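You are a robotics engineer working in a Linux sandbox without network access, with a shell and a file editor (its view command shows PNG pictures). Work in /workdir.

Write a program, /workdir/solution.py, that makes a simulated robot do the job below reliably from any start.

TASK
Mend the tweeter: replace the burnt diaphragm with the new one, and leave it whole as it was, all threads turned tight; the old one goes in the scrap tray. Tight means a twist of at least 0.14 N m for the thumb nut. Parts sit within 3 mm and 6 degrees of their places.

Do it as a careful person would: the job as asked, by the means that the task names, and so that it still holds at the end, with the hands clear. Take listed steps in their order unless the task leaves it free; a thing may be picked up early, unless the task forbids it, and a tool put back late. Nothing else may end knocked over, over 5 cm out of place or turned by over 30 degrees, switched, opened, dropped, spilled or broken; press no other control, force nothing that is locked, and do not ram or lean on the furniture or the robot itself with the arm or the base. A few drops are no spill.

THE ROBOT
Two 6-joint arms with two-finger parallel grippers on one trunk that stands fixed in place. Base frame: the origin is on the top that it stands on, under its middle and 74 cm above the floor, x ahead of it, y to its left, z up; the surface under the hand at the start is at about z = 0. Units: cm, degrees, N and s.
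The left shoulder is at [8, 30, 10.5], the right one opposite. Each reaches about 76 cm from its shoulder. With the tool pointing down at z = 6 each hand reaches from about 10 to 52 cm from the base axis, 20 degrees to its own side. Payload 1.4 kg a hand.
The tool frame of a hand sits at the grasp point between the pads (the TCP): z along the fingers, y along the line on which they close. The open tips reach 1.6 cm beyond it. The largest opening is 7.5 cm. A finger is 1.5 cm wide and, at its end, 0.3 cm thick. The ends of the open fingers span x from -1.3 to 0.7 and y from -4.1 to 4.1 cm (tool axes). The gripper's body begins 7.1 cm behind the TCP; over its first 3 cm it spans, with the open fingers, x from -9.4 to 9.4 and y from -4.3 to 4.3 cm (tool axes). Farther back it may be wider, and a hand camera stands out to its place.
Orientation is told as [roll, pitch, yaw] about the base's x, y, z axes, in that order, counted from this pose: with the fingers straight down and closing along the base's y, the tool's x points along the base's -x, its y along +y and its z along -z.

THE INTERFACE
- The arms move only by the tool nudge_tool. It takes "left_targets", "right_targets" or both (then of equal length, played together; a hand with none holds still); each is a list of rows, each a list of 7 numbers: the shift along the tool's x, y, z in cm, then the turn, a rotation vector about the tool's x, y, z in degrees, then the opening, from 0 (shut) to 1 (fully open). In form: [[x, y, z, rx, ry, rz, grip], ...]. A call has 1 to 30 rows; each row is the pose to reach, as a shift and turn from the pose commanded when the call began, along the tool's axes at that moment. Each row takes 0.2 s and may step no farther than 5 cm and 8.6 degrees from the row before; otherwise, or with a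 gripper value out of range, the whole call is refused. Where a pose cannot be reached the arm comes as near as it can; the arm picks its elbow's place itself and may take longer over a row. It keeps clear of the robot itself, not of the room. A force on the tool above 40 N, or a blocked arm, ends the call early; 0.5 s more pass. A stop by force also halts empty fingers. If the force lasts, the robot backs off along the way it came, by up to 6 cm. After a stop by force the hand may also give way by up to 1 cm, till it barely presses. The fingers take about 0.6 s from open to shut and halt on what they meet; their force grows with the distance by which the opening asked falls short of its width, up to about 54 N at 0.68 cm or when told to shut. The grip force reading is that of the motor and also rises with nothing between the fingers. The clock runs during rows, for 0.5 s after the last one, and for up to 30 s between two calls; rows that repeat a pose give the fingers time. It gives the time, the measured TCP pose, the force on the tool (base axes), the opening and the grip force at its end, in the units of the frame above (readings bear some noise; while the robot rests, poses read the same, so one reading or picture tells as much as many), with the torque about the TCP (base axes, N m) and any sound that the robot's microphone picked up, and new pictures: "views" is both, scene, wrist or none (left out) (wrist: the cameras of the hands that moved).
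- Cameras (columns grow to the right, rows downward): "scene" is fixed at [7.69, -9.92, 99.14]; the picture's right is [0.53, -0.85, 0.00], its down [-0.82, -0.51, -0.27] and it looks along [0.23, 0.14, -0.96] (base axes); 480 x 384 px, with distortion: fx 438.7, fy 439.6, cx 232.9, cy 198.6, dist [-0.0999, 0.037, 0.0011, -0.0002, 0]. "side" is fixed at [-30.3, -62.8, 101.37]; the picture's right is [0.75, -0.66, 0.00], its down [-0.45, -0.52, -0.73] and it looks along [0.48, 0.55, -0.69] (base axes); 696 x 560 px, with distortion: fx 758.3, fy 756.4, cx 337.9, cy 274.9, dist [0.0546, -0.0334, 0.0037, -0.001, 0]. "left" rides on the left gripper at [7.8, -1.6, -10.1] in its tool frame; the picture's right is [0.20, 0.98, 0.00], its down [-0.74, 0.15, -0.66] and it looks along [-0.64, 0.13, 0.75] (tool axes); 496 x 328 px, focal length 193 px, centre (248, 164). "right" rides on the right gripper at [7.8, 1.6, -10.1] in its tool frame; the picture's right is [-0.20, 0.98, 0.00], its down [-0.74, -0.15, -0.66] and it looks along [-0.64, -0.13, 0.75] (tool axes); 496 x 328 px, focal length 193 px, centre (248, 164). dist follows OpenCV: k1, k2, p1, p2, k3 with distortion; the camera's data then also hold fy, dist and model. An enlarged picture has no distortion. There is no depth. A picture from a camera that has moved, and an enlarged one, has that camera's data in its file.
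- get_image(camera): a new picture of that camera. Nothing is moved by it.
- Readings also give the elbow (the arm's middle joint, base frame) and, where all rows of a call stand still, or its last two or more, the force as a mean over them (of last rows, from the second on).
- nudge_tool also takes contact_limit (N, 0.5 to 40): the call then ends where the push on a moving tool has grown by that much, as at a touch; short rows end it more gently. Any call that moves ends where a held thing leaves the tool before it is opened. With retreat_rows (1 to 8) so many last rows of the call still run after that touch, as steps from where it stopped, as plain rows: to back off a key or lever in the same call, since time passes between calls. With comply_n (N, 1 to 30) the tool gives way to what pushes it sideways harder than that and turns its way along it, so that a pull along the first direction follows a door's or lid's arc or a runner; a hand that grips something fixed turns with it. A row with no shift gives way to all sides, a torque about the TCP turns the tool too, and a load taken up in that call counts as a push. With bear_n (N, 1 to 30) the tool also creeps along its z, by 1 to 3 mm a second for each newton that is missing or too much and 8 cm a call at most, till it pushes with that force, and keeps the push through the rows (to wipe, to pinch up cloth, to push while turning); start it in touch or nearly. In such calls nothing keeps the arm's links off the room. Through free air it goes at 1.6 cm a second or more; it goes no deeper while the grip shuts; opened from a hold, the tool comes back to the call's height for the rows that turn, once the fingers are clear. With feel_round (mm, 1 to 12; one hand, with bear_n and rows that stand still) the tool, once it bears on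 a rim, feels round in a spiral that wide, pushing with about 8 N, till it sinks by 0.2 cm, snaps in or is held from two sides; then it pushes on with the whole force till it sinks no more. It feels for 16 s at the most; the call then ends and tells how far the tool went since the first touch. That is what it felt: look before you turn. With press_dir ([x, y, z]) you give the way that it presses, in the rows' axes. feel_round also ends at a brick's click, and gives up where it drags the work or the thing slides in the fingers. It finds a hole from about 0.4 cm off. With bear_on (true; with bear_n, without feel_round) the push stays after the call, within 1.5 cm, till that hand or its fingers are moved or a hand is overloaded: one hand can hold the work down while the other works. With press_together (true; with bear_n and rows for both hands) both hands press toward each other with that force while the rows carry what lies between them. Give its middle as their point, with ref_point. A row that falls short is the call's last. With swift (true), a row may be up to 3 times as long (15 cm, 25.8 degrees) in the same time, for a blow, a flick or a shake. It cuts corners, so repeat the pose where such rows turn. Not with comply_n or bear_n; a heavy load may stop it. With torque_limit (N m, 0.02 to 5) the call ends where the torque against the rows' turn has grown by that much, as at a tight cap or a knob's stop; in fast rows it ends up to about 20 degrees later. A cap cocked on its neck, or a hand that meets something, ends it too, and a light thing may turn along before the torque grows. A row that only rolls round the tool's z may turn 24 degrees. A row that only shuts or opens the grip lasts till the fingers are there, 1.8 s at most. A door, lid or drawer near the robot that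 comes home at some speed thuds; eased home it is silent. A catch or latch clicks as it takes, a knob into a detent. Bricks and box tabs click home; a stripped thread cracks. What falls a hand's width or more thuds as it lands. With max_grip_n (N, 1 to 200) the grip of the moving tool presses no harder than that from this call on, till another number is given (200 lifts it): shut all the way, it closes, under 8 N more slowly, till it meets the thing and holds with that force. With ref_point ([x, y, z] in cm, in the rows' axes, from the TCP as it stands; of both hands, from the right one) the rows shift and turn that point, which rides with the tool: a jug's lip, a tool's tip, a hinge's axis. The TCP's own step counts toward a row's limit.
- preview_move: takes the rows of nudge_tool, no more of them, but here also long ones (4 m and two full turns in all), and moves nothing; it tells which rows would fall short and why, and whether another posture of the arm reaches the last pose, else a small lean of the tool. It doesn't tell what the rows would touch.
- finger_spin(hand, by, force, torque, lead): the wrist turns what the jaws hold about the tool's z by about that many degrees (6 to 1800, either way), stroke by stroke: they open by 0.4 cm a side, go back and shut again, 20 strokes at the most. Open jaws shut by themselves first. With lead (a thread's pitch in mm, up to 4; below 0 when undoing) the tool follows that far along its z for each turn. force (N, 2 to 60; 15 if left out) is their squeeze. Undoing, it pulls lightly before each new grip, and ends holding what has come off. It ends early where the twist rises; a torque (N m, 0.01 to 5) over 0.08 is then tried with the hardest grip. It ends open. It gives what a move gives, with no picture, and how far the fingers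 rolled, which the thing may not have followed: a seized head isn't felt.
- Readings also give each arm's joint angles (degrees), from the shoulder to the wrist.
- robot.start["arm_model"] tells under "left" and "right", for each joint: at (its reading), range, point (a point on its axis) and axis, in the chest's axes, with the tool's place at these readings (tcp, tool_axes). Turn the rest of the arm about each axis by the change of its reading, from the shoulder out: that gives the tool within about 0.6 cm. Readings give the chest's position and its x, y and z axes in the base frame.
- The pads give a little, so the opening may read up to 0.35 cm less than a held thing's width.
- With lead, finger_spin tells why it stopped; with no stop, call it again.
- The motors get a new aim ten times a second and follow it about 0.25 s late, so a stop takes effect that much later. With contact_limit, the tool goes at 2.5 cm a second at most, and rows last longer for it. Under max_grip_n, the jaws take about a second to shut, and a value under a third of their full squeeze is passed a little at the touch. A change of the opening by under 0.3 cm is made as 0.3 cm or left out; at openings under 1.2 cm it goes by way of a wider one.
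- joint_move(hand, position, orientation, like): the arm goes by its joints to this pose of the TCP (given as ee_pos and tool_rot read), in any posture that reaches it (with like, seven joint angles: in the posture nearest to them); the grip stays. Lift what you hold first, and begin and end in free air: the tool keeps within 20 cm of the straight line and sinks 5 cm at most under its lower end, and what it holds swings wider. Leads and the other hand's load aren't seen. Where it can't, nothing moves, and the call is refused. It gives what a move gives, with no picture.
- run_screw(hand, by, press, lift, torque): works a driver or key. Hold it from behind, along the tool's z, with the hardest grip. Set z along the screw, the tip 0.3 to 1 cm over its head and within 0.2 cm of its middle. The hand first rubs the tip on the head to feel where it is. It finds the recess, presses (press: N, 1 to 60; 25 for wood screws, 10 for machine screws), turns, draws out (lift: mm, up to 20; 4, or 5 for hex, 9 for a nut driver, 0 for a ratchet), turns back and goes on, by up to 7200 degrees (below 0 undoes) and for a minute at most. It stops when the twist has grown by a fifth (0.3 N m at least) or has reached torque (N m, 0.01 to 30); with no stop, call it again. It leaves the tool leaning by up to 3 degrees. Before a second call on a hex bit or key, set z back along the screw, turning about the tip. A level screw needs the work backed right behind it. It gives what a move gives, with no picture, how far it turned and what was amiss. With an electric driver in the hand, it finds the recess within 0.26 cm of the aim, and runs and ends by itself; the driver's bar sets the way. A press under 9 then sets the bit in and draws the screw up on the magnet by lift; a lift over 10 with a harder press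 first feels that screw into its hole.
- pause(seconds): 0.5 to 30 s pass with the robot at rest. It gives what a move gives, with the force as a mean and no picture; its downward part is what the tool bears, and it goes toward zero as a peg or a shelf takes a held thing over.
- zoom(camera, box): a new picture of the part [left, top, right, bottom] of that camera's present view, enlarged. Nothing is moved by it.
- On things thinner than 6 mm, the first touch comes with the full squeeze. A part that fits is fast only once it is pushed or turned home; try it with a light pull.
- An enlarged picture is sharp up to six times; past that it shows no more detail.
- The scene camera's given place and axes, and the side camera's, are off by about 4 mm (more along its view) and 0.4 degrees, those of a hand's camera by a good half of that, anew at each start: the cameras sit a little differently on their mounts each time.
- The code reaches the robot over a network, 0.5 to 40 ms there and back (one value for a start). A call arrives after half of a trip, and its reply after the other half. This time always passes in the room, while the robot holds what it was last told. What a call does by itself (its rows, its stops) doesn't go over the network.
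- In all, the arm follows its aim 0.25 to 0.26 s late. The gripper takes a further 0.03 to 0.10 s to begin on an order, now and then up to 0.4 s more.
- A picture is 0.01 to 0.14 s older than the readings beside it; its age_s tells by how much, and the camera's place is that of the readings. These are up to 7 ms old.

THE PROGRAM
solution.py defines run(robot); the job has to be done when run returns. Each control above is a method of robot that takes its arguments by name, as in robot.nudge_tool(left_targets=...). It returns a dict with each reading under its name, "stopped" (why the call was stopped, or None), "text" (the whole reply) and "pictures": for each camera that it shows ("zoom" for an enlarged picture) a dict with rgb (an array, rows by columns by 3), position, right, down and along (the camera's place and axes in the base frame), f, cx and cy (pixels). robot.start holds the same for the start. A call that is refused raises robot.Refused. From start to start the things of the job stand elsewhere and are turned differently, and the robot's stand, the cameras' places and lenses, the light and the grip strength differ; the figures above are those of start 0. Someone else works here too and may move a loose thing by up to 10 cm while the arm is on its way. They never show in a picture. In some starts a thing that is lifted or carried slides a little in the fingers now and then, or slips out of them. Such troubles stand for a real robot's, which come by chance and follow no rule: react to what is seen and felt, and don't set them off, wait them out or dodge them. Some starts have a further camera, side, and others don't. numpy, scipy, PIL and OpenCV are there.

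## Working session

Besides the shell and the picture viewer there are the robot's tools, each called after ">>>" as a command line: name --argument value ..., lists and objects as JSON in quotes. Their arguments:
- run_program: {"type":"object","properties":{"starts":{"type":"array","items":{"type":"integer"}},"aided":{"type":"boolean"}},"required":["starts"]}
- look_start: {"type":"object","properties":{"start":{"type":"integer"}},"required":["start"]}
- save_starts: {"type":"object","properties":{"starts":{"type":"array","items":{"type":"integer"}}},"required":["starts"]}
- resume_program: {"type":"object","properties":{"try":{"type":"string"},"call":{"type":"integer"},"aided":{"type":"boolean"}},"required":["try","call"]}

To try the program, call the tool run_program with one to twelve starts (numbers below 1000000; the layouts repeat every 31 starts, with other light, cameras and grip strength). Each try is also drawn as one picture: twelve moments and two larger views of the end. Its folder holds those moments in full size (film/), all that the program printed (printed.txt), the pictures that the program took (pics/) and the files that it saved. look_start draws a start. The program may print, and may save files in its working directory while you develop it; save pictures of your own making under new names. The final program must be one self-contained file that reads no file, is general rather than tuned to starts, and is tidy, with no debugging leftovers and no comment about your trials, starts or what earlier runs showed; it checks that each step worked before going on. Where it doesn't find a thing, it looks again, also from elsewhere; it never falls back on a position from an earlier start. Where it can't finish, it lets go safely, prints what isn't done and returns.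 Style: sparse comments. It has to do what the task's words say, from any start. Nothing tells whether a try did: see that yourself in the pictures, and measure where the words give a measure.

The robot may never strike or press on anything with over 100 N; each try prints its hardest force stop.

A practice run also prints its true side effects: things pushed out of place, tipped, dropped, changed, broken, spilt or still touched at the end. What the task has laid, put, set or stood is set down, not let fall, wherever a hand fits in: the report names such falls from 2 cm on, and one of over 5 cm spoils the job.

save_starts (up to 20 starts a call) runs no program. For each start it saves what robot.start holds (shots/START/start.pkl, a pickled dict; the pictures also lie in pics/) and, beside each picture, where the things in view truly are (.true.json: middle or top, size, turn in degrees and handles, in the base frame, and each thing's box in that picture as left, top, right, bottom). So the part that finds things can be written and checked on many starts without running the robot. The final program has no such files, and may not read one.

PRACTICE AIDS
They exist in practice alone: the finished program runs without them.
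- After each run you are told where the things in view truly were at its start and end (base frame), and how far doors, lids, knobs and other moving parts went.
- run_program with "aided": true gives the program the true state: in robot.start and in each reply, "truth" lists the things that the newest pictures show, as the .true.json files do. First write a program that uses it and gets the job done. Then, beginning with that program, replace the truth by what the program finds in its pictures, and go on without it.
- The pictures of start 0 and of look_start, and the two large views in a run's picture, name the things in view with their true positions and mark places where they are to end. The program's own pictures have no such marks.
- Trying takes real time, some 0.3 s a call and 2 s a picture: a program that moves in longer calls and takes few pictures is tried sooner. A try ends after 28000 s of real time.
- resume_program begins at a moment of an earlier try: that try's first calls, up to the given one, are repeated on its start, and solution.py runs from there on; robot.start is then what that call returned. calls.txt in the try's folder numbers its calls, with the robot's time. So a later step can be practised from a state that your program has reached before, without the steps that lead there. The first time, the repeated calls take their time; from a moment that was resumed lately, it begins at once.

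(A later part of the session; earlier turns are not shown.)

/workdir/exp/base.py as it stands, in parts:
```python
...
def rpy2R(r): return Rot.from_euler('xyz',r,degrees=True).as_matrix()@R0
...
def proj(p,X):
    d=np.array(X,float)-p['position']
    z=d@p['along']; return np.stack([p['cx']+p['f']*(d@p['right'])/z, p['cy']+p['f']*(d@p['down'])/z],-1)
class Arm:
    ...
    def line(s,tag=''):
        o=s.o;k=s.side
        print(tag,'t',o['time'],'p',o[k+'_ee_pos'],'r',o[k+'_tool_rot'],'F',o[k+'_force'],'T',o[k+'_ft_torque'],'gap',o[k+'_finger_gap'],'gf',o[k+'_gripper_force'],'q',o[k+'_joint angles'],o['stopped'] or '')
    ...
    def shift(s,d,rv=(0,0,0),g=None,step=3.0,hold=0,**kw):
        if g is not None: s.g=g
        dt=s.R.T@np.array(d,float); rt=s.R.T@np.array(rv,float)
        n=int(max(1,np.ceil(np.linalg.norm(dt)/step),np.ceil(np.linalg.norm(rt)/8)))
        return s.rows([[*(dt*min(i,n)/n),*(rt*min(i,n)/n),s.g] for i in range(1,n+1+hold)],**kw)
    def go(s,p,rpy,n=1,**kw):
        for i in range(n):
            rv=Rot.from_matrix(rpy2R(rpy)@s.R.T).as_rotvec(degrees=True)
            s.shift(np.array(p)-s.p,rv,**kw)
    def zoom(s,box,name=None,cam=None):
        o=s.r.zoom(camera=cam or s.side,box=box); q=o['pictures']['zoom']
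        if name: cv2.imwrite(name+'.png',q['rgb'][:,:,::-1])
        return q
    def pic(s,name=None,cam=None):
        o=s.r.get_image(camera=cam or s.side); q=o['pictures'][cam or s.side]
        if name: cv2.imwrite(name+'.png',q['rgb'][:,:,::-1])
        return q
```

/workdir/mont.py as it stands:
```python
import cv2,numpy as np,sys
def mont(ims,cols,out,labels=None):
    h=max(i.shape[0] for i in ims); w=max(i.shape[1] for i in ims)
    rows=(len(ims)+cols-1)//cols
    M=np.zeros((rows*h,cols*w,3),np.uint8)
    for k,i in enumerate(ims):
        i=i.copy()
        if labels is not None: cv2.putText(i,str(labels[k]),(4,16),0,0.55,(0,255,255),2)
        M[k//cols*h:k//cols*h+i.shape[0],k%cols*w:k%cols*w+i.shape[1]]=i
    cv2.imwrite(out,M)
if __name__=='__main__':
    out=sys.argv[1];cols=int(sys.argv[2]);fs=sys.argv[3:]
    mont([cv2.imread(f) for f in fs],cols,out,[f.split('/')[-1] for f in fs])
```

```bash
cd /workdir/runs/004_start0; head -90 printed.txt | cut -c1-330; python3 ../../mont.py ../../v/a.png 3 over.png overz.png film/11*
```

```text
start t 0.0 p [39.86, 29.74, 12.75] r [-0.2, -0.1, 0.1] F [-0.2, -0.1, -0.4] T [-0.01, -0.02, 0.0] gap 7.5 gf 0.0 q [0.3, 24.8, 0.0, 73.6, 81.4, 89.8, 0.4] 
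mid t 1.4 p [36.53, 21.32, 16.25] r [-0.1, -0.3, -17.3] F [2.1, 0.3, -1.1] T [-0.02, -0.05, -0.05] gap 7.5 gf 0.0 q [16.0, 20.7, 0.0, 71.5, 87.6, 89.9, -1.3] 
over t 2.9 p [33.14, 10.57, 15.72] r [-0.3, -0.6, -34.1] F [-3.1, 1.9, -2.1] T [0.0, 0.04, -0.05] gap 7.5 gf 0.0 q [35.3, 24.3, 0.0, 67.6, 87.6, 89.8, 1.2] 
time: 2.9
left_ee_pos: [33.14, 10.57, 15.72]
left_tool_rot: [-0.3, -0.6, -34.1]
left_force: [-3.1, 1.9, -2.1]
left_ft_torque: [0.0, 0.04, -0.05]
left_finger_gap: 7.5
left_gripper_force: 0.0
left_joint angles: [35.3, 24.3, 0.0, 67.6, 87.6, 89.8, 1.2]
left_elbow: [16.49, 22.59, 34.61]
left hand out of reach, approached as far as the arm can: row 5 (row 5: joint 4 at its end (1 is at the shoulder); short by 2.9 cm and 4.0 degrees)
right_ee_pos: [39.94, -29.81, 13.01]
right_tool_rot: [0.2, -0.3, -0.2]
right_force: [0.3, 1.0, 0.3]
right_ft_torque: [-0.01, -0.02, 0.01]
right_finger_gap: 7.5
right_gripper_force: 0.1
right_joint angles: [0.2, 24.9, 0.0, 72.9, 81.9, 89.8, 0.4]
right_elbow: [19.1, -29.98, 34.41]
left joints allow a turn about the tool's z of: [120.0, -120.0]
chest position: [0.01, 0.0, 10.49]
chest axes: [[1.0, 0.0, 0.0], [0.0, 1.0, 0.0], [0.0, 0.0, 1.0]]
dict_keys(['stopped', 'text', 'time', 'left_ee_pos', 'left_tool_rot', 'left_force', 'left_ft_torque', 'left_finger_gap', 'left_gripper_force', 'left_joint angles', 'left_elbow', 'left hand out of reach, approached as far as the arm can', 'right_ee_pos', 'right_tool_rot', 'right_force', 'right_ft_torque', 'right_finger_gap', 'rig
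again t 3.7 p [32.6, 9.03, 15.53] r [0.1, -0.8, -37.0] F [-1.4, 2.6, -1.6] T [-0.04, -0.01, -0.01] gap 7.5 gf 0.1 q [38.1, 25.3, 0.0, 66.5, 87.4, 90.1, 1.1] 
again t 4.4 p [32.41, 7.87, 15.41] r [0.0, -1.0, -38.6] F [3.9, -2.3, 0.7] T [-0.01, 0.0, -0.04] gap 7.5 gf 0.1 q [39.8, 26.6, 0.0, 64.8, 87.7, 90.0, 1.2] 
again t 5.2 p [32.18, 7.04, 15.33] r [0.0, -1.1, -40.1] F [-2.3, 1.4, -2.0] T [-0.04, -0.04, 0.03] gap 7.5 gf 0.0 q [41.1, 27.4, 0.0, 63.8, 87.7, 90.0, 1.0] 
real 2.3120017051696777
real 2.924942970275879
real 3.2424139976501465
[0.1, 0, 0]
    [32.21  7.02 15.36] [0.0, -1.1, -40.1] [-2.2, 0.7, -1.2]
    [32.4   7.1  15.33] [0.0, -1.1, -40.0] [-3.4, 1.9, -1.6]
    [32.46  7.12 15.3 ] [0.0, -1.0, -40.0] [-3.0, 2.0, -1.7]
    [32.6   7.04 15.3 ] [0.0, -1.1, -40.0] [-2.4, 1.1, -1.9]
    [32.72  7.06 15.25] [0.0, -1.0, -40.0] [-3.0, 3.2, -2.2]
    [32.86  7.1  15.22] [-0.1, -1.4, -39.8] [4.0, -3.2, 1.7]
    [32.85  7.13 15.18] [-0.1, -1.3, -39.8] [2.1, -2.3, 1.6]
    [32.93  7.17 15.2 ] [-0.1, -1.4, -39.8] [2.8, -3.3, 1.5]
    [33.06  7.15 15.19] [-0.1, -1.5, -39.8] [-1.4, 1.2, -1.6]
    [33.07  7.15 15.19] [-0.1, -1.5, -39.8] [-3.3, 0.9, -0.8]
    [33.11  7.07 15.24] [-0.1, -1.6, -39.8] [-1.9, 1.6, -1.5]
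    [33.26  7.15 15.2 ] [0.0, -1.6, -39.9] [-3.1, 2.8, -1.5]
[-0.1, 0, 0]
    [33.23  7.11 15.22] [0.0, -1.6, -39.9] [-1.3, 1.2, -1.9]
    [33.17  7.08 15.15] [0.0, -1.5, -40.0] [0.4, -0.2, 0.0]
    [33.03  7.15 15.1 ] [0.0, -1.3, -40.0] [2.3, -1.6, 1.2]
    [33.03  7.16 15.1 ] [0.0, -1.3, -40.0] [2.7, -1.4, 1.0]
    [33.01  7.1  15.09] [0.0, -1.3, -40.1] [1.6, -0.8, 0.9]
    [32.85  7.07 15.02] [-0.1, -1.2, -40.1] [2.3, -1.8, 1.5]
    [32.75  7.16 15.03] [-0.1, -1.3, -40.1] [3.3, -2.1, 1.3]
    [32.6   7.13 15.  ] [-0.1, -1.3, -40.1] [3.4, -1.9, 2.0]
    [32.5   7.13 15.08] [-0.1, -1.4, -40.1] [1.6, -1.5, 1.0]
    [32.48  7.13 15.11] [-0.1, -1.4, -40.1] [0.6, -0.3, -0.5]
    [32.35  7.14 15.15] [0.0, -1.4, -40.2] [-3.4, 2.9, -1.2]
    [32.19  7.17 15.02] [-0.1, -1.3, -40.2] [3.3, -1.1, 0.7]
[0, 0.1, 0]
    [32.13  7.3  15.09] [-0.1, -1.3, -40.2] [1.7, -2.0, 1.3]
    [32.12  7.33 15.04] [-0.1, -1.3, -40.1] [2.2, -1.5, 1.3]
    [32.18  7.39 15.08] [0.0, -1.4, -40.0] [2.3, -2.6, 1.5]
    [32.22  7.5  15.14] [0.0, -1.4, -40.0] [2.6, -2.9, 2.1]
    [32.1   7.54 15.1 ] [0.0, -1.3, -40.1] [2.8, -3.1, 0.7]
    [32.19  7.64 15.12] [0.0, -1.4, -40.0] [-0.2, -0.4, 0.4]
    [32.13  7.84 15.19] [0.0, -1.4, -40.0] [3.0, -3.6, 2.3]
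    [32.16  7.97 15.13] [0.0, -1.3, -39.9] [1.8, -0.6, 1.6]
    [32.17  8.07 15.14] [0.0, -1.4, -40.0] [1.8, -1.6, 1.6]
    [32.12  8.14 15.24] [0.0, -1.4, -40.0] [1.7, -1.5, 0.4]
    [32.18  8.18 15.12] [0.0, -1.4, -40.0] [0.7, -0.6, 0.9]
    [32.16  8.32 15.08] [0.0, -1.2, -40.0] [1.3, -2.1, 1.2]
[0, -0.1, 0]
    [32.16  8.25 15.1 ] [0.0, -1.4, -40.0] [3.7, -3.2, 1.5]
    [32.1   8.15 15.08] [0.0, -1.3, -40.2] [1.0, -0.9, 0.9]
    [32.2   8.03 15.19] [0.0, -1.6, -40.2] [-2.7, 0.8, -0.8]
    [32.2   7.97 15.12] [0.0, -1.5, -40.2] [-1.5, 1.0, -1.2]
    [32.2   7.84 15.12] [0.0, -1.6, -40.2] [-1.5, 2.1, -0.8]
    [32.21  7.75 15.15] [0.0, -1.6, -40.2] [-1.9, 2.2, -1.3]
    [32.25  7.63 15.17] [0.0, -1.6, -40.2] [-1.6, 2.3, -1.4]
    [32.21  7.61 15.13] [0.0, -1.6, -40.2] [0.7, 0.6, 0.1]
    [32.2   7.51 15.15] [0.0, -1.6, -40.2] [-2.5, 1.3, -0.9]
    [32.2   7.4  15.17] [0.0, -1.6, -40.2] [-0.7, 1.5, 0.0]
    [32.19  7.32 15.2 ] [-0.1, -1.7, -40.2] [0.1, 1.6, -0.9]
    [32.19  7.15 15.18] [-0.1, -1.6, -40.3] [-1.7, 2.0, -1.5]
[0, 0, 0.1]
    [32.17  7.11 15.21] [-0.1, -1.7, -40.3] [-2.2, 2.0, -1.6]
    [32.11  7.08 15.31] [-0.1, -1.6, -40.3] [-2.2, 1.9, -0.7]
    [32.09  7.17 15.43] [-0.1, -1.5, -40.2] [-3.5, 3.7, -2.5]
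    [32.13  7.12 15.57] [-0.1, -1.6, -40.2] [-1.3, 1.9, -1.3]
    [32.13  7.11 15.57] [-0.1, -1.6, -40.2] [-2.4, 1.9, -1.7]
    [32.2  7.1 15.7] [-0.1, -1.7, -40.2] [0.5, -1.5, -0.1]
```

View /workdir/v/a.png

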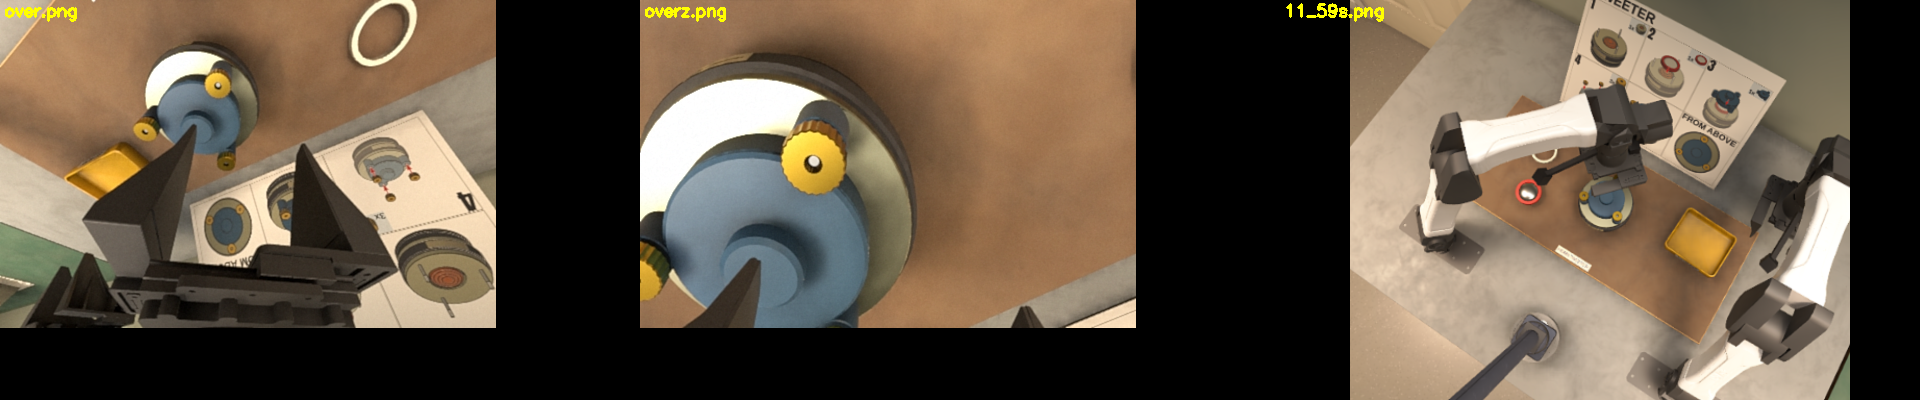

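```bash
cd /workdir; cat > exp/kin.py <<'E'
class Kin:
    def __init__(s,start,side):
        m=start['arm_model'][side]; use=[0,1,3,4,5,6]
        c=np.array(start['chest position'])
        s.at=np.array(m['at'])[use]; s.lim=np.array(m['range'])[use]
        s.pt=np.array(m['point'])[use]+c; s.ax=np.array(m['axis'])[use]; s.ax/=np.linalg.norm(s.ax,axis=1)[:,None]
        s.tcp=np.array(m['tcp'])+c; s.R=Rot.from_matrix(np.array(m['tool_axes']).T).as_matrix()
    def fk(s,q):
        R=np.eye(3); t=np.zeros(3); J=[]
        for a,p,d in zip(s.ax,s.pt,np.radians(q-s.at)):
            J.append((R@a,R@p+t))
            Q=cv2.Rodrigues(a*d)[0]; t=R@(p-Q@p)+t; R=R@Q
        P=R@s.tcp+t
        return P,R@s.R,np.array([[*np.cross(a,P-p),*a] for a,p in J]).T
    def ik(s,P,R,q=None):
        q=s.at.copy() if q is None else np.array(q,float)
        for i in range(60):
            p,r,J=s.fk(q); e=np.r_[P-p,cv2.Rodrigues(R@r.T)[0].ravel()*20]; J[3:]*=20
            if np.linalg.norm(e)<1e-3: return q
            dq=np.degrees(J.T@np.linalg.solve(J@J.T+0.05*np.eye(6),e)); q=q+dq*min(1,20/np.abs(dq).max())
        return None
E
cat exp/base.py exp/kin.py - > t.py <<'E'
s=pickle.load(open('shots/0/start.pkl','rb'))
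k=Kin(s,'left')
print(k.fk(np.array([35.3, 24.3, 67.6, 87.6, 89.8, 1.2]))[0])
for roll in [0,45,90,115]:
  print('roll',roll)
  for r in [20,24,28,30,32,34,36,38,40,42,44,46]:
    out=[]
    for z in [2,5,9.6,11,12,13,14,15,16,17]:
        q=k.ik(np.array([6+r,30,z]),rpy2R([0,0,roll]))
        out.append('   --   ' if q is None else '%4.0f/%3.0f'%(q[2],q[3]))
    print(r,*out)
E
python3 t.py
```

```text
[33.15 10.6  15.67]
roll 0
20  130/ 51  125/ 58  117/ 69  114/ 72  112/ 75  109/ 77  107/ 79  105/ 81  102/ 84   99/ 86
24  121/ 51  116/ 58  108/ 69  105/ 72  103/ 74  101/ 77   99/ 79   96/ 81   94/ 83   91/ 86
28  111/ 53  107/ 60   98/ 70   95/ 73   93/ 75   91/ 78   89/ 80   86/ 82   83/ 85   81/ 87
30  106/ 55  101/ 61   93/ 71   90/ 74   88/ 77   85/ 79   83/ 81   80/ 84   78/ 86   75/ 88
32  100/ 56   95/ 63   87/ 73   84/ 76   82/ 78   79/ 80   77/ 83   74/ 85   71/ 88   68/ 90
34   94/ 58   89/ 65   80/ 74   77/ 78   75/ 80   72/ 82   70/ 85   67/ 87   63/ 90   60/ 93
36   87/ 61   82/ 67   73/ 77   70/ 80   67/ 82   64/ 85   61/ 88   58/ 90   54/ 93   50/ 96
38   80/ 63   75/ 70   65/ 80   61/ 83   58/ 86   55/ 88   51/ 91   47/ 94   42/ 98   36/102
40   72/ 67   66/ 73   55/ 84   51/ 87   47/ 90   42/ 94   37/ 97   30/102    --       --   
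42   62/ 71   56/ 77   42/ 89   35/ 94   28/ 99    --       --       --       --       --   
44   51/ 76   43/ 83    --       --       --       --       --       --       --       --   
46   34/ 84    --       --       --       --       --       --       --       --       --   
roll 45
20  132/ 51  127/ 58  119/ 69  116/ 73  114/ 75  111/ 77  109/ 79  107/ 82  104/ 84  101/ 86
24  124/ 51  119/ 58  111/ 69  108/ 72  106/ 74  103/ 77  101/ 79   99/ 81   96/ 83   93/ 86
28  114/ 53  110/ 59  101/ 70   98/ 73   96/ 75   94/ 77   92/ 80   89/ 82   86/ 84   84/ 87
30  109/ 54  104/ 60   96/ 70   93/ 74   91/ 76   89/ 78   86/ 80   84/ 83   81/ 85   78/ 88
32  103/ 55   99/ 62   90/ 72   87/ 75   85/ 77   83/ 79   80/ 82   78/ 84   75/ 87   72/ 89
34   97/ 57   93/ 63   84/ 73   81/ 76   79/ 79   76/ 81   74/ 84   71/ 86   68/ 88   65/ 91
36   91/ 59   86/ 65   78/ 75   74/ 79   72/ 81   69/ 83   66/ 86   63/ 88   60/ 91   56/ 94
38   84/ 62   79/ 68   70/ 78   66/ 81   64/ 84   61/ 86   57/ 89   54/ 92   50/ 95   45/ 98
40   77/ 65   72/ 71   61/ 81   57/ 85   54/ 87   50/ 90   46/ 93   41/ 97   35/101   27/106
42   68/ 68   63/ 74   50/ 86   45/ 90   41/ 93   35/ 97   28/102    --       --       --   
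44   58/ 72   51/ 79   35/ 93   24/100    --       --       --       --       --       --   
46   45/ 78   35/ 87    --       --       --       --       --       --       --       --   
roll 90
20  138/ 52  133/ 60  124/ 71  121/ 74  119/ 76  116/ 79  114/ 81  111/ 83  109/ 85  106/ 87
24  130/ 51  125/ 58  117/ 69  114/ 72  112/ 75  109/ 77  107/ 79  104/ 81  102/ 84   99/ 86
28  121/ 51  117/ 58  108/ 69  105/ 72  103/ 74  101/ 77   99/ 79   96/ 81   94/ 83   91/ 86
30  116/ 52  112/ 59  104/ 69  101/ 72   99/ 75   96/ 77   94/ 79   91/ 82   89/ 84   86/ 86
32  111/ 53  107/ 60   99/ 70   96/ 73   94/ 75   91/ 78   89/ 80   86/ 82   84/ 85   81/ 87
34  106/ 55  102/ 61   93/ 71   90/ 74   88/ 76   86/ 79   83/ 81   81/ 83   78/ 86   75/ 88
36  100/ 56   96/ 63   87/ 72   84/ 76   82/ 78   80/ 80   77/ 83   74/ 85   71/ 87   68/ 90
38   94/ 58   90/ 64   81/ 74   78/ 77   75/ 80   73/ 82   70/ 85   67/ 87   64/ 90   60/ 92
40   88/ 60   83/ 67   74/ 77   70/ 80   68/ 82   65/ 85   62/ 87   59/ 90   55/ 93   51/ 96
42   80/ 63   76/ 69   66/ 80   62/ 83   59/ 85   56/ 88   52/ 91   48/ 94   43/ 97   38/101
44   73/ 66   67/ 73   56/ 83   52/ 87   48/ 90   44/ 93   39/ 97   32/101   21/107    --   
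46   63/ 70   57/ 77   44/ 89   37/ 93   31/ 97   20/104    --       --       --       --   
roll 115
20  142/ 53  136/ 61  127/ 72  124/ 75  122/ 78  119/ 80  117/ 82  114/ 84  112/ 86  109/ 89
24  134/ 51  129/ 59  120/ 70  117/ 73  115/ 75  113/ 78  110/ 80  108/ 82  106/ 84  103/ 87
28  126/ 51  121/ 58  112/ 69  110/ 72  107/ 74  105/ 77  103/ 79  100/ 81   98/ 83   95/ 86
30  121/ 51  116/ 58  108/ 69  105/ 72  103/ 74  101/ 77   98/ 79   96/ 81   94/ 83   91/ 86
32  116/ 52  112/ 59  103/ 69  101/ 72   98/ 75   96/ 77   94/ 79   91/ 82   89/ 84   86/ 86
34  111/ 53  107/ 60   98/ 70   95/ 73   93/ 75   91/ 78   89/ 80   86/ 82   83/ 85   81/ 87
36  106/ 55  101/ 61   93/ 71   90/ 74   88/ 77   85/ 79   83/ 81   80/ 83   78/ 86   75/ 88
38  100/ 56   96/ 63   87/ 73   84/ 76   82/ 78   79/ 80   77/ 83   74/ 85   71/ 88   68/ 90
40   94/ 58   89/ 64   81/ 74   77/ 78   75/ 80   72/ 82   70/ 85   67/ 87   64/ 90   60/ 93
42   87/ 61   83/ 67   73/ 77   70/ 80   67/ 82   65/ 85   62/ 87   58/ 90   55/ 93   50/ 96
44   80/ 63   75/ 69   65/ 80   62/ 83   59/ 86   55/ 88   52/ 91   48/ 94   43/ 98   37/102
46   72/ 66   67/ 73   56/ 84   51/ 87   47/ 90   43/ 93   38/ 97   31/101   17/109    --   
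```

```bash
cd /workdir; cat exp/base.py exp/kin.py - > solution.py <<'E'
def box(p,X,r):
    u,v=proj(p,X); z=(np.array(X)-p['position'])@p['along']; h=r*p['f']/z
    H,W=p['rgb'].shape[:2]
    return [max(0,int(u-h*W/H)),max(0,int(v-h)),min(W,int(u+h*W/H)),min(H,int(v+h))]
def run(robot):
    a=Arm(robot,'left'); b=Arm(robot,'right')
    a.zoom([160,105,243,160],'tipL'); a.zoom([260,120,343,175],'tipR')
    a.go([28,12,14],[0,0,0],n=2)
    b.o=a.o
    b.go([28,-8,16],[40,0,90],n=2); b.line('b')
    for k,yaw in enumerate([0,-90]):
        a.go([28,12,14],[0,0,yaw],n=2); a.line('a')
        p=b.pic(f'b{k}')
        b.zoom(box(p,a.p+[0,0,1],4.5),f'bz{k}')
        a.shift([0,0,0],g=0.24,hold=4)
        b.zoom(box(p,a.p+[0,0,1],3),f'bzs{k}')
        a.zoom([207,110,290,165],f'tipS{k}')
        a.shift([0,0,0],g=1,hold=4)
    b.go([35,-30,14],[0,0,0],n=2)
    a.o=b.o
    a.go([38,12,17],[0,-20,-10],n=2); a.line('leaf')
    p=a.pic('leaf')
    b.o=a.o
    a.go([34,20,20],[0,-20,0],n=2); 
    p=a.pic('leaf2')
E
```

```text
(no output)
```

>>> run_program --starts '[0]'

```text
start 0: the program crashed; ended at 7 s after 10 calls; force stops 0; side effects: none; picture: runs/005_start0/film.png
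truly, at the start (base frame, cm): new diaphragm middle [25.0, 18.8, 2.1], turned -33.0 degrees; back cover middle [32.0, 2.5, 8.5], turned -90.0 degrees; thumb nut middle [28.9, -1.5, 9.6], turned -90.0 degrees; thumb nut middle [35.8, 2.5, 9.6], turned -90.0 degrees; thumb nut middle [28.9, 6.5, 9.6], turned -90.0 degrees; scrap tray top [35.2, -19.0, 1.5], turned -93.0 degrees; scrap tray middle [35.2, -19.0, 2.4], turned -93.0 degrees; tweeter magnet middle [31.2, 2.5, 5.6], turned -90.0 degrees; tweeter leaflet middle [57.8, 5.0, 13.3], turned -90.0 degrees; brown job board middle [30.7, 2.5, 1.0], turned -90.0 degrees
truly, at the end (base frame, cm): new diaphragm middle [25.0, 18.8, 2.1], turned -33.0 degrees; back cover middle [32.0, 2.5, 8.5], turned -90.0 degrees; thumb nut middle [28.9, -1.5, 9.6], turned -90.0 degrees; thumb nut middle [35.8, 2.5, 9.6], turned -90.0 degrees; thumb nut middle [28.9, 6.5, 9.6], turned -90.0 degrees; scrap tray top [35.2, -19.0, 1.5], turned -93.0 degrees; scrap tray middle [35.2, -19.0, 2.4], turned -93.0 degrees; tweeter magnet middle [31.2, 2.5, 5.6], turned -90.0 degrees; brown job board middle [30.7, 2.5, 1.0], turned -90.0 degrees; tweeter leaflet middle [57.8, 5.0, 13.3], turned -90.0 degrees
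b t 4.9 p [38.21, -25.19, 13.02] r [6.9, 2.5, 17.8] F [2.4, 0.0, 0.5] T [0.01, -0.26, -0.05] gap 7.5 gf 0.0 q [6.8, 25.4, 0.0, 73.0, 85.4, 83.7, -11.1] 
a t 6.4 p [27.94, 12.04, 14.05] r [-0.1, 0.0, 0.2] F [1.1, -2.2, 0.9] T [-0.02, 0.02, 0.02] gap 7.5 gf 0.1 q [34.3, 10.2, 0.0, 89.9, 79.8, 90.0, 34.4] 
Traceback (most recent call last):
  File "solution.py", line 74, in run
    b.zoom(box(p,a.p+[0,0,1],4.5),f'bz{k}')
    ~~~~~~^^^^^^^^^^^^^^^^^^^^^^^^^^^^^^^^^
  File "solution.py", line 33, in zoom
    o=s.r.zoom(camera=cam or s.side,box=box); q=o['pictures']['zoom']
Refused: 816 is not a number from 0 to 496
```

```bash
cd /workdir; cat exp/base.py exp/kin.py - > solution.py <<'E'
def box(p,X,r):
    u,v=proj(p,X); z=(np.array(X)-p['position'])@p['along']; h=r*p['f']/z
    H,W=p['rgb'].shape[:2]
    return [int(np.clip(u-h*W/H,0,W-20)),int(np.clip(v-h,0,H-20)),int(np.clip(u+h*W/H,20,W)),int(np.clip(v+h,20,H))]
def run(robot):
    a=Arm(robot,'left'); b=Arm(robot,'right')
    a.zoom([160,105,243,160],'tipL'); a.zoom([260,120,343,175],'tipR')
    a.go([28,14,14],[0,0,0],n=2)
    b.o=a.o
    b.go([28,-20,14],[0,0,90],n=2); b.line('b')
    b.go([28,-8,14],[20,0,90],n=2); b.line('b')
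    for k,yaw in enumerate([0,-90]):
        a.go([28,14,14],[0,0,yaw],n=2); a.line('a')
        p=b.pic(f'b{k}')
        b.zoom(box(p,a.p+[0,0,1],4.5),f'bz{k}')
        a.shift([0,0,0],g=0.24,hold=4)
        b.zoom(box(p,a.p+[0,0,1],3),f'bzs{k}')
        a.zoom([207,110,290,165],f'tipS{k}')
        a.shift([0,0,0],g=1,hold=4)
    b.go([35,-30,14],[0,0,0],n=2)
    a.o=b.o
    a.go([38,12,17],[0,-20,-10],n=2); a.line('leaf')
    p=a.pic('leaf')
    a.zoom([100,60,300,192],'leafz')
E
```

```text
(no output)
```

>>> run_program --starts '[0]'

```text
start 0: the program ran to its end; ended at 29 s after 30 calls; force stops 0; side effects: none; picture: runs/006_start0/film.png
truly, at the start (base frame, cm): new diaphragm middle [25.0, 18.8, 2.1], turned -33.0 degrees; back cover middle [32.0, 2.5, 8.5], turned -90.0 degrees; thumb nut middle [28.9, -1.5, 9.6], turned -90.0 degrees; thumb nut middle [35.8, 2.5, 9.6], turned -90.0 degrees; thumb nut middle [28.9, 6.5, 9.6], turned -90.0 degrees; scrap tray top [35.2, -19.0, 1.5], turned -93.0 degrees; scrap tray middle [35.2, -19.0, 2.4], turned -93.0 degrees; tweeter magnet middle [31.2, 2.5, 5.6], turned -90.0 degrees; tweeter leaflet middle [57.8, 5.0, 13.3], turned -90.0 degrees; brown job board middle [30.7, 2.5, 1.0], turned -90.0 degrees
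truly, at the end (base frame, cm): new diaphragm middle [25.0, 18.8, 2.1], turned -33.0 degrees; back cover middle [32.0, 2.5, 8.5], turned -90.0 degrees; thumb nut middle [28.9, -1.5, 9.6], turned -90.0 degrees; thumb nut middle [35.8, 2.5, 9.6], turned -90.0 degrees; thumb nut middle [28.9, 6.5, 9.6], turned -90.0 degrees; scrap tray top [35.2, -19.0, 1.5], turned -93.0 degrees; scrap tray middle [35.2, -19.0, 2.4], turned -93.0 degrees; tweeter magnet middle [31.2, 2.5, 5.6], turned -90.0 degrees; brown job board middle [30.7, 2.5, 1.0], turned -90.0 degrees; tweeter leaflet middle [57.8, 5.0, 13.3], turned -90.0 degrees
b t 6.5 p [27.95, -20.03, 13.94] r [0.0, -0.1, 89.9] F [1.1, 0.4, 1.0] T [0.0, -0.01, -0.04] gap 7.5 gf 0.0 q [33.2, -2.1, 0.0, 103.4, 78.7, 90.0, -56.7] 
b t 8.4 p [28.63, -12.95, 13.66] r [9.5, -1.0, 90.1] F [-3.2, -1.9, -1.6] T [0.04, -0.14, 0.05] gap 7.5 gf 0.0 q [39.9, 14.7, 0.0, 85.7, 86.3, 83.2, -50.7] 
a t 9.9 p [27.95, 14.07, 14.03] r [0.2, -0.1, 0.2] F [1.2, -1.2, 0.9] T [-0.01, 0.01, 0.0] gap 7.5 gf 0.1 q [31.2, 7.9, 0.0, 92.7, 79.5, 90.2, 31.4] 
a t 17.7 p [28.05, 14.06, 13.97] r [-0.1, -0.1, -90.2] F [1.6, -2.4, 0.0] T [0.03, 0.02, 0.02] gap 7.48 gf 0.0 q [42.6, 6.0, 0.0, 94.9, 79.0, 89.9, -47.6] 
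leaf t 29.0 p [38.11, 11.98, 17.0] r [0.3, -20.2, -10.0] F [-3.5, 0.6, -2.4] T [-0.05, -0.02, -0.03] gap 7.5 gf 0.0 q [30.3, 13.6, 0.0, 78.8, 68.7, 97.2, 19.1]
```

```bash
cd /workdir/runs/006_start0; python3 ../../mont.py ../../v/a.png 3 tipL.png tipR.png tipS0.png b0.png bz0.png bzs0.png b1.png bz1.png bzs1.png leaf.png leafz.png
```

```text
(no output)
```

View /workdir/v/a.png

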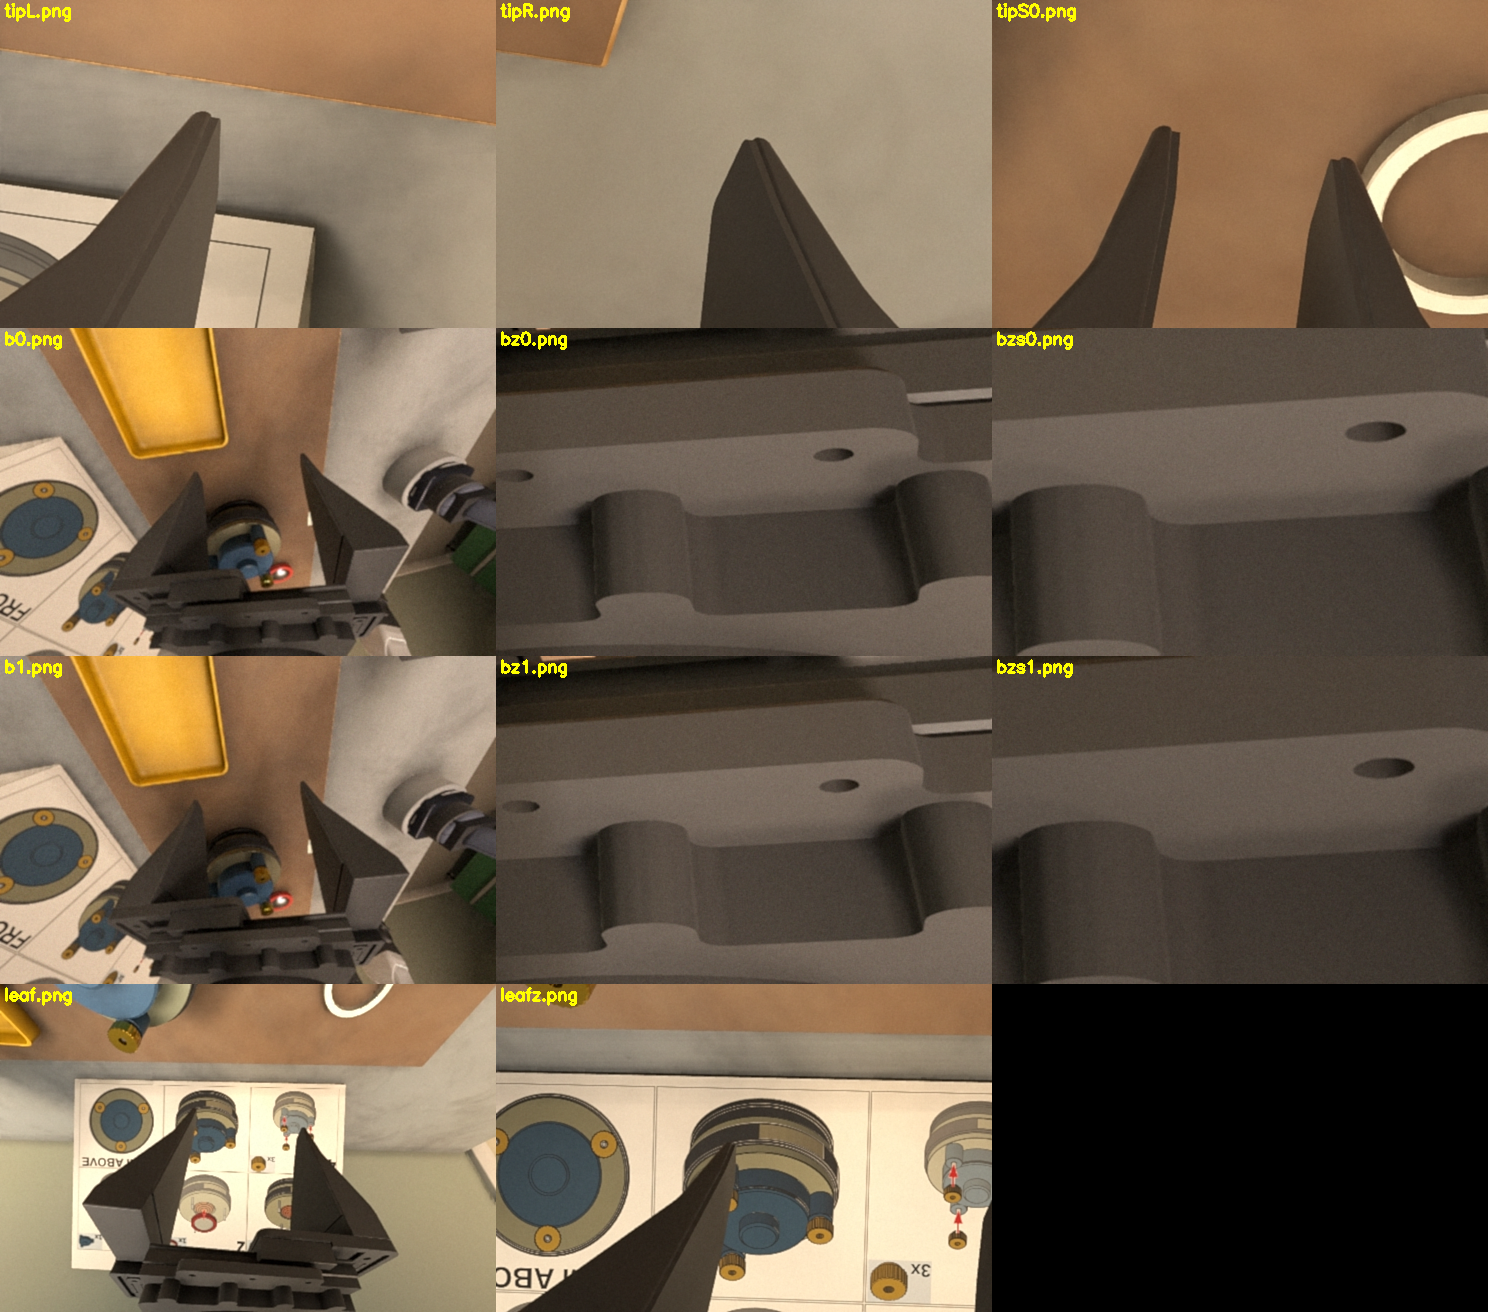

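```bash
cd /workdir; cat exp/base.py exp/kin.py - > solution.py <<'E'
def box(p,X,r):
    u,v=proj(p,X); z=(np.array(X)-p['position'])@p['along']; h=r*p['f']/z
    H,W=p['rgb'].shape[:2]
    return [int(np.clip(u-h*W/H,0,W-20)),int(np.clip(v-h,0,H-20)),int(np.clip(u+h*W/H,20,W)),int(np.clip(v+h,20,H))]
def run(robot):
    a=Arm(robot,'left'); b=Arm(robot,'right')
    p=robot.start['pictures']['side']; sc=robot.start['pictures']['scene']
    a.zoom(box(p,[31.2,-7.5,6],6),'tw',cam='side')
    a.zoom(box(p,[28.9,-11.5,9],2.5),'nut',cam='side')
    a.zoom(box(p,[39.8,14.2,2],3),'dia',cam='side')
    a.zoom([110,50,230,130],'l1',cam='scene')
    a.zoom([170,20,290,100],'l2',cam='scene')
    for k,yaw in enumerate([-45,40]):
        a.go([22,20,15],[0,0,yaw],n=2); a.line('a')
        a.zoom(box(p,a.p+[0,0,2],5),f'f{k}',cam='side')
        a.shift([0,0,0],g=0.24,hold=4)
        a.zoom(box(p,a.p+[0,0,1],3),f'fs{k}',cam='side')
        a.shift([0,0,0],g=1,hold=4)
E
```

```text
(no output)
```

>>> run_program --starts '[16]'

```text
start 16: the program ran to its end; ended at 14 s after 17 calls; force stops 0; side effects: none; picture: runs/007_start16/film.png
truly, at the start (base frame, cm): new diaphragm middle [39.8, 14.2, 2.2], turned 14.0 degrees; back cover middle [32.0, -7.5, 8.5], turned -90.0 degrees; thumb nut middle [28.9, -11.5, 9.6], turned -90.0 degrees; thumb nut middle [35.8, -7.5, 9.6], turned -90.0 degrees; thumb nut middle [28.9, -3.5, 9.6], turned -90.0 degrees; scrap tray top [35.2, -29.0, 1.5], turned -93.0 degrees; scrap tray middle [35.2, -29.0, 2.4], turned -93.0 degrees; tweeter magnet middle [31.2, -7.5, 5.6], turned -90.0 degrees; tweeter leaflet middle [56.5, -9.0, 13.3], turned -90.0 degrees; brown job board middle [30.7, -7.5, 1.0], turned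 -90.0 degrees
truly, at the end (base frame, cm): new diaphragm middle [39.8, 14.2, 2.2], turned 14.0 degrees; back cover middle [32.0, -7.5, 8.5], turned -90.0 degrees; thumb nut middle [28.9, -11.5, 9.6], turned -90.0 degrees; thumb nut middle [35.8, -7.5, 9.6], turned -90.0 degrees; thumb nut middle [28.9, -3.5, 9.6], turned -90.0 degrees; scrap tray top [35.2, -29.0, 1.5], turned -93.0 degrees; scrap tray middle [35.2, -29.0, 2.4], turned -93.0 degrees; tweeter magnet middle [31.2, -7.5, 5.6], turned -90.0 degrees; tweeter leaflet middle [56.5, -9.0, 13.3], turned -90.0 degrees; brown job board middle [30.7, -7.5, 1.0], turned -90.0 degrees
a t 2.8 p [22.05, 19.97, 14.96] r [-0.2, 0.1, -44.9] F [-1.5, 1.6, -1.1] T [-0.02, -0.02, -0.02] gap 7.51 gf 0.1 q [34.3, -8.3, 0.0, 106.7, 81.7, 89.8, -10.6] 
a t 10.1 p [21.99, 19.98, 15.01] r [0.0, 0.0, 39.9] F [-0.7, 0.0, -0.1] T [0.02, -0.05, -0.02] gap 7.45 gf 0.1 q [20.5, -14.0, 0.0, 111.1, 82.9, 90.0, 60.3]
```

```bash
cd /workdir/runs/007_start16; python3 ../../mont.py ../../v/a.png 3 tw.png nut.png dia.png l1.png l2.png f0.png fs0.png f1.png fs1.png
```

```text
(no output)
```

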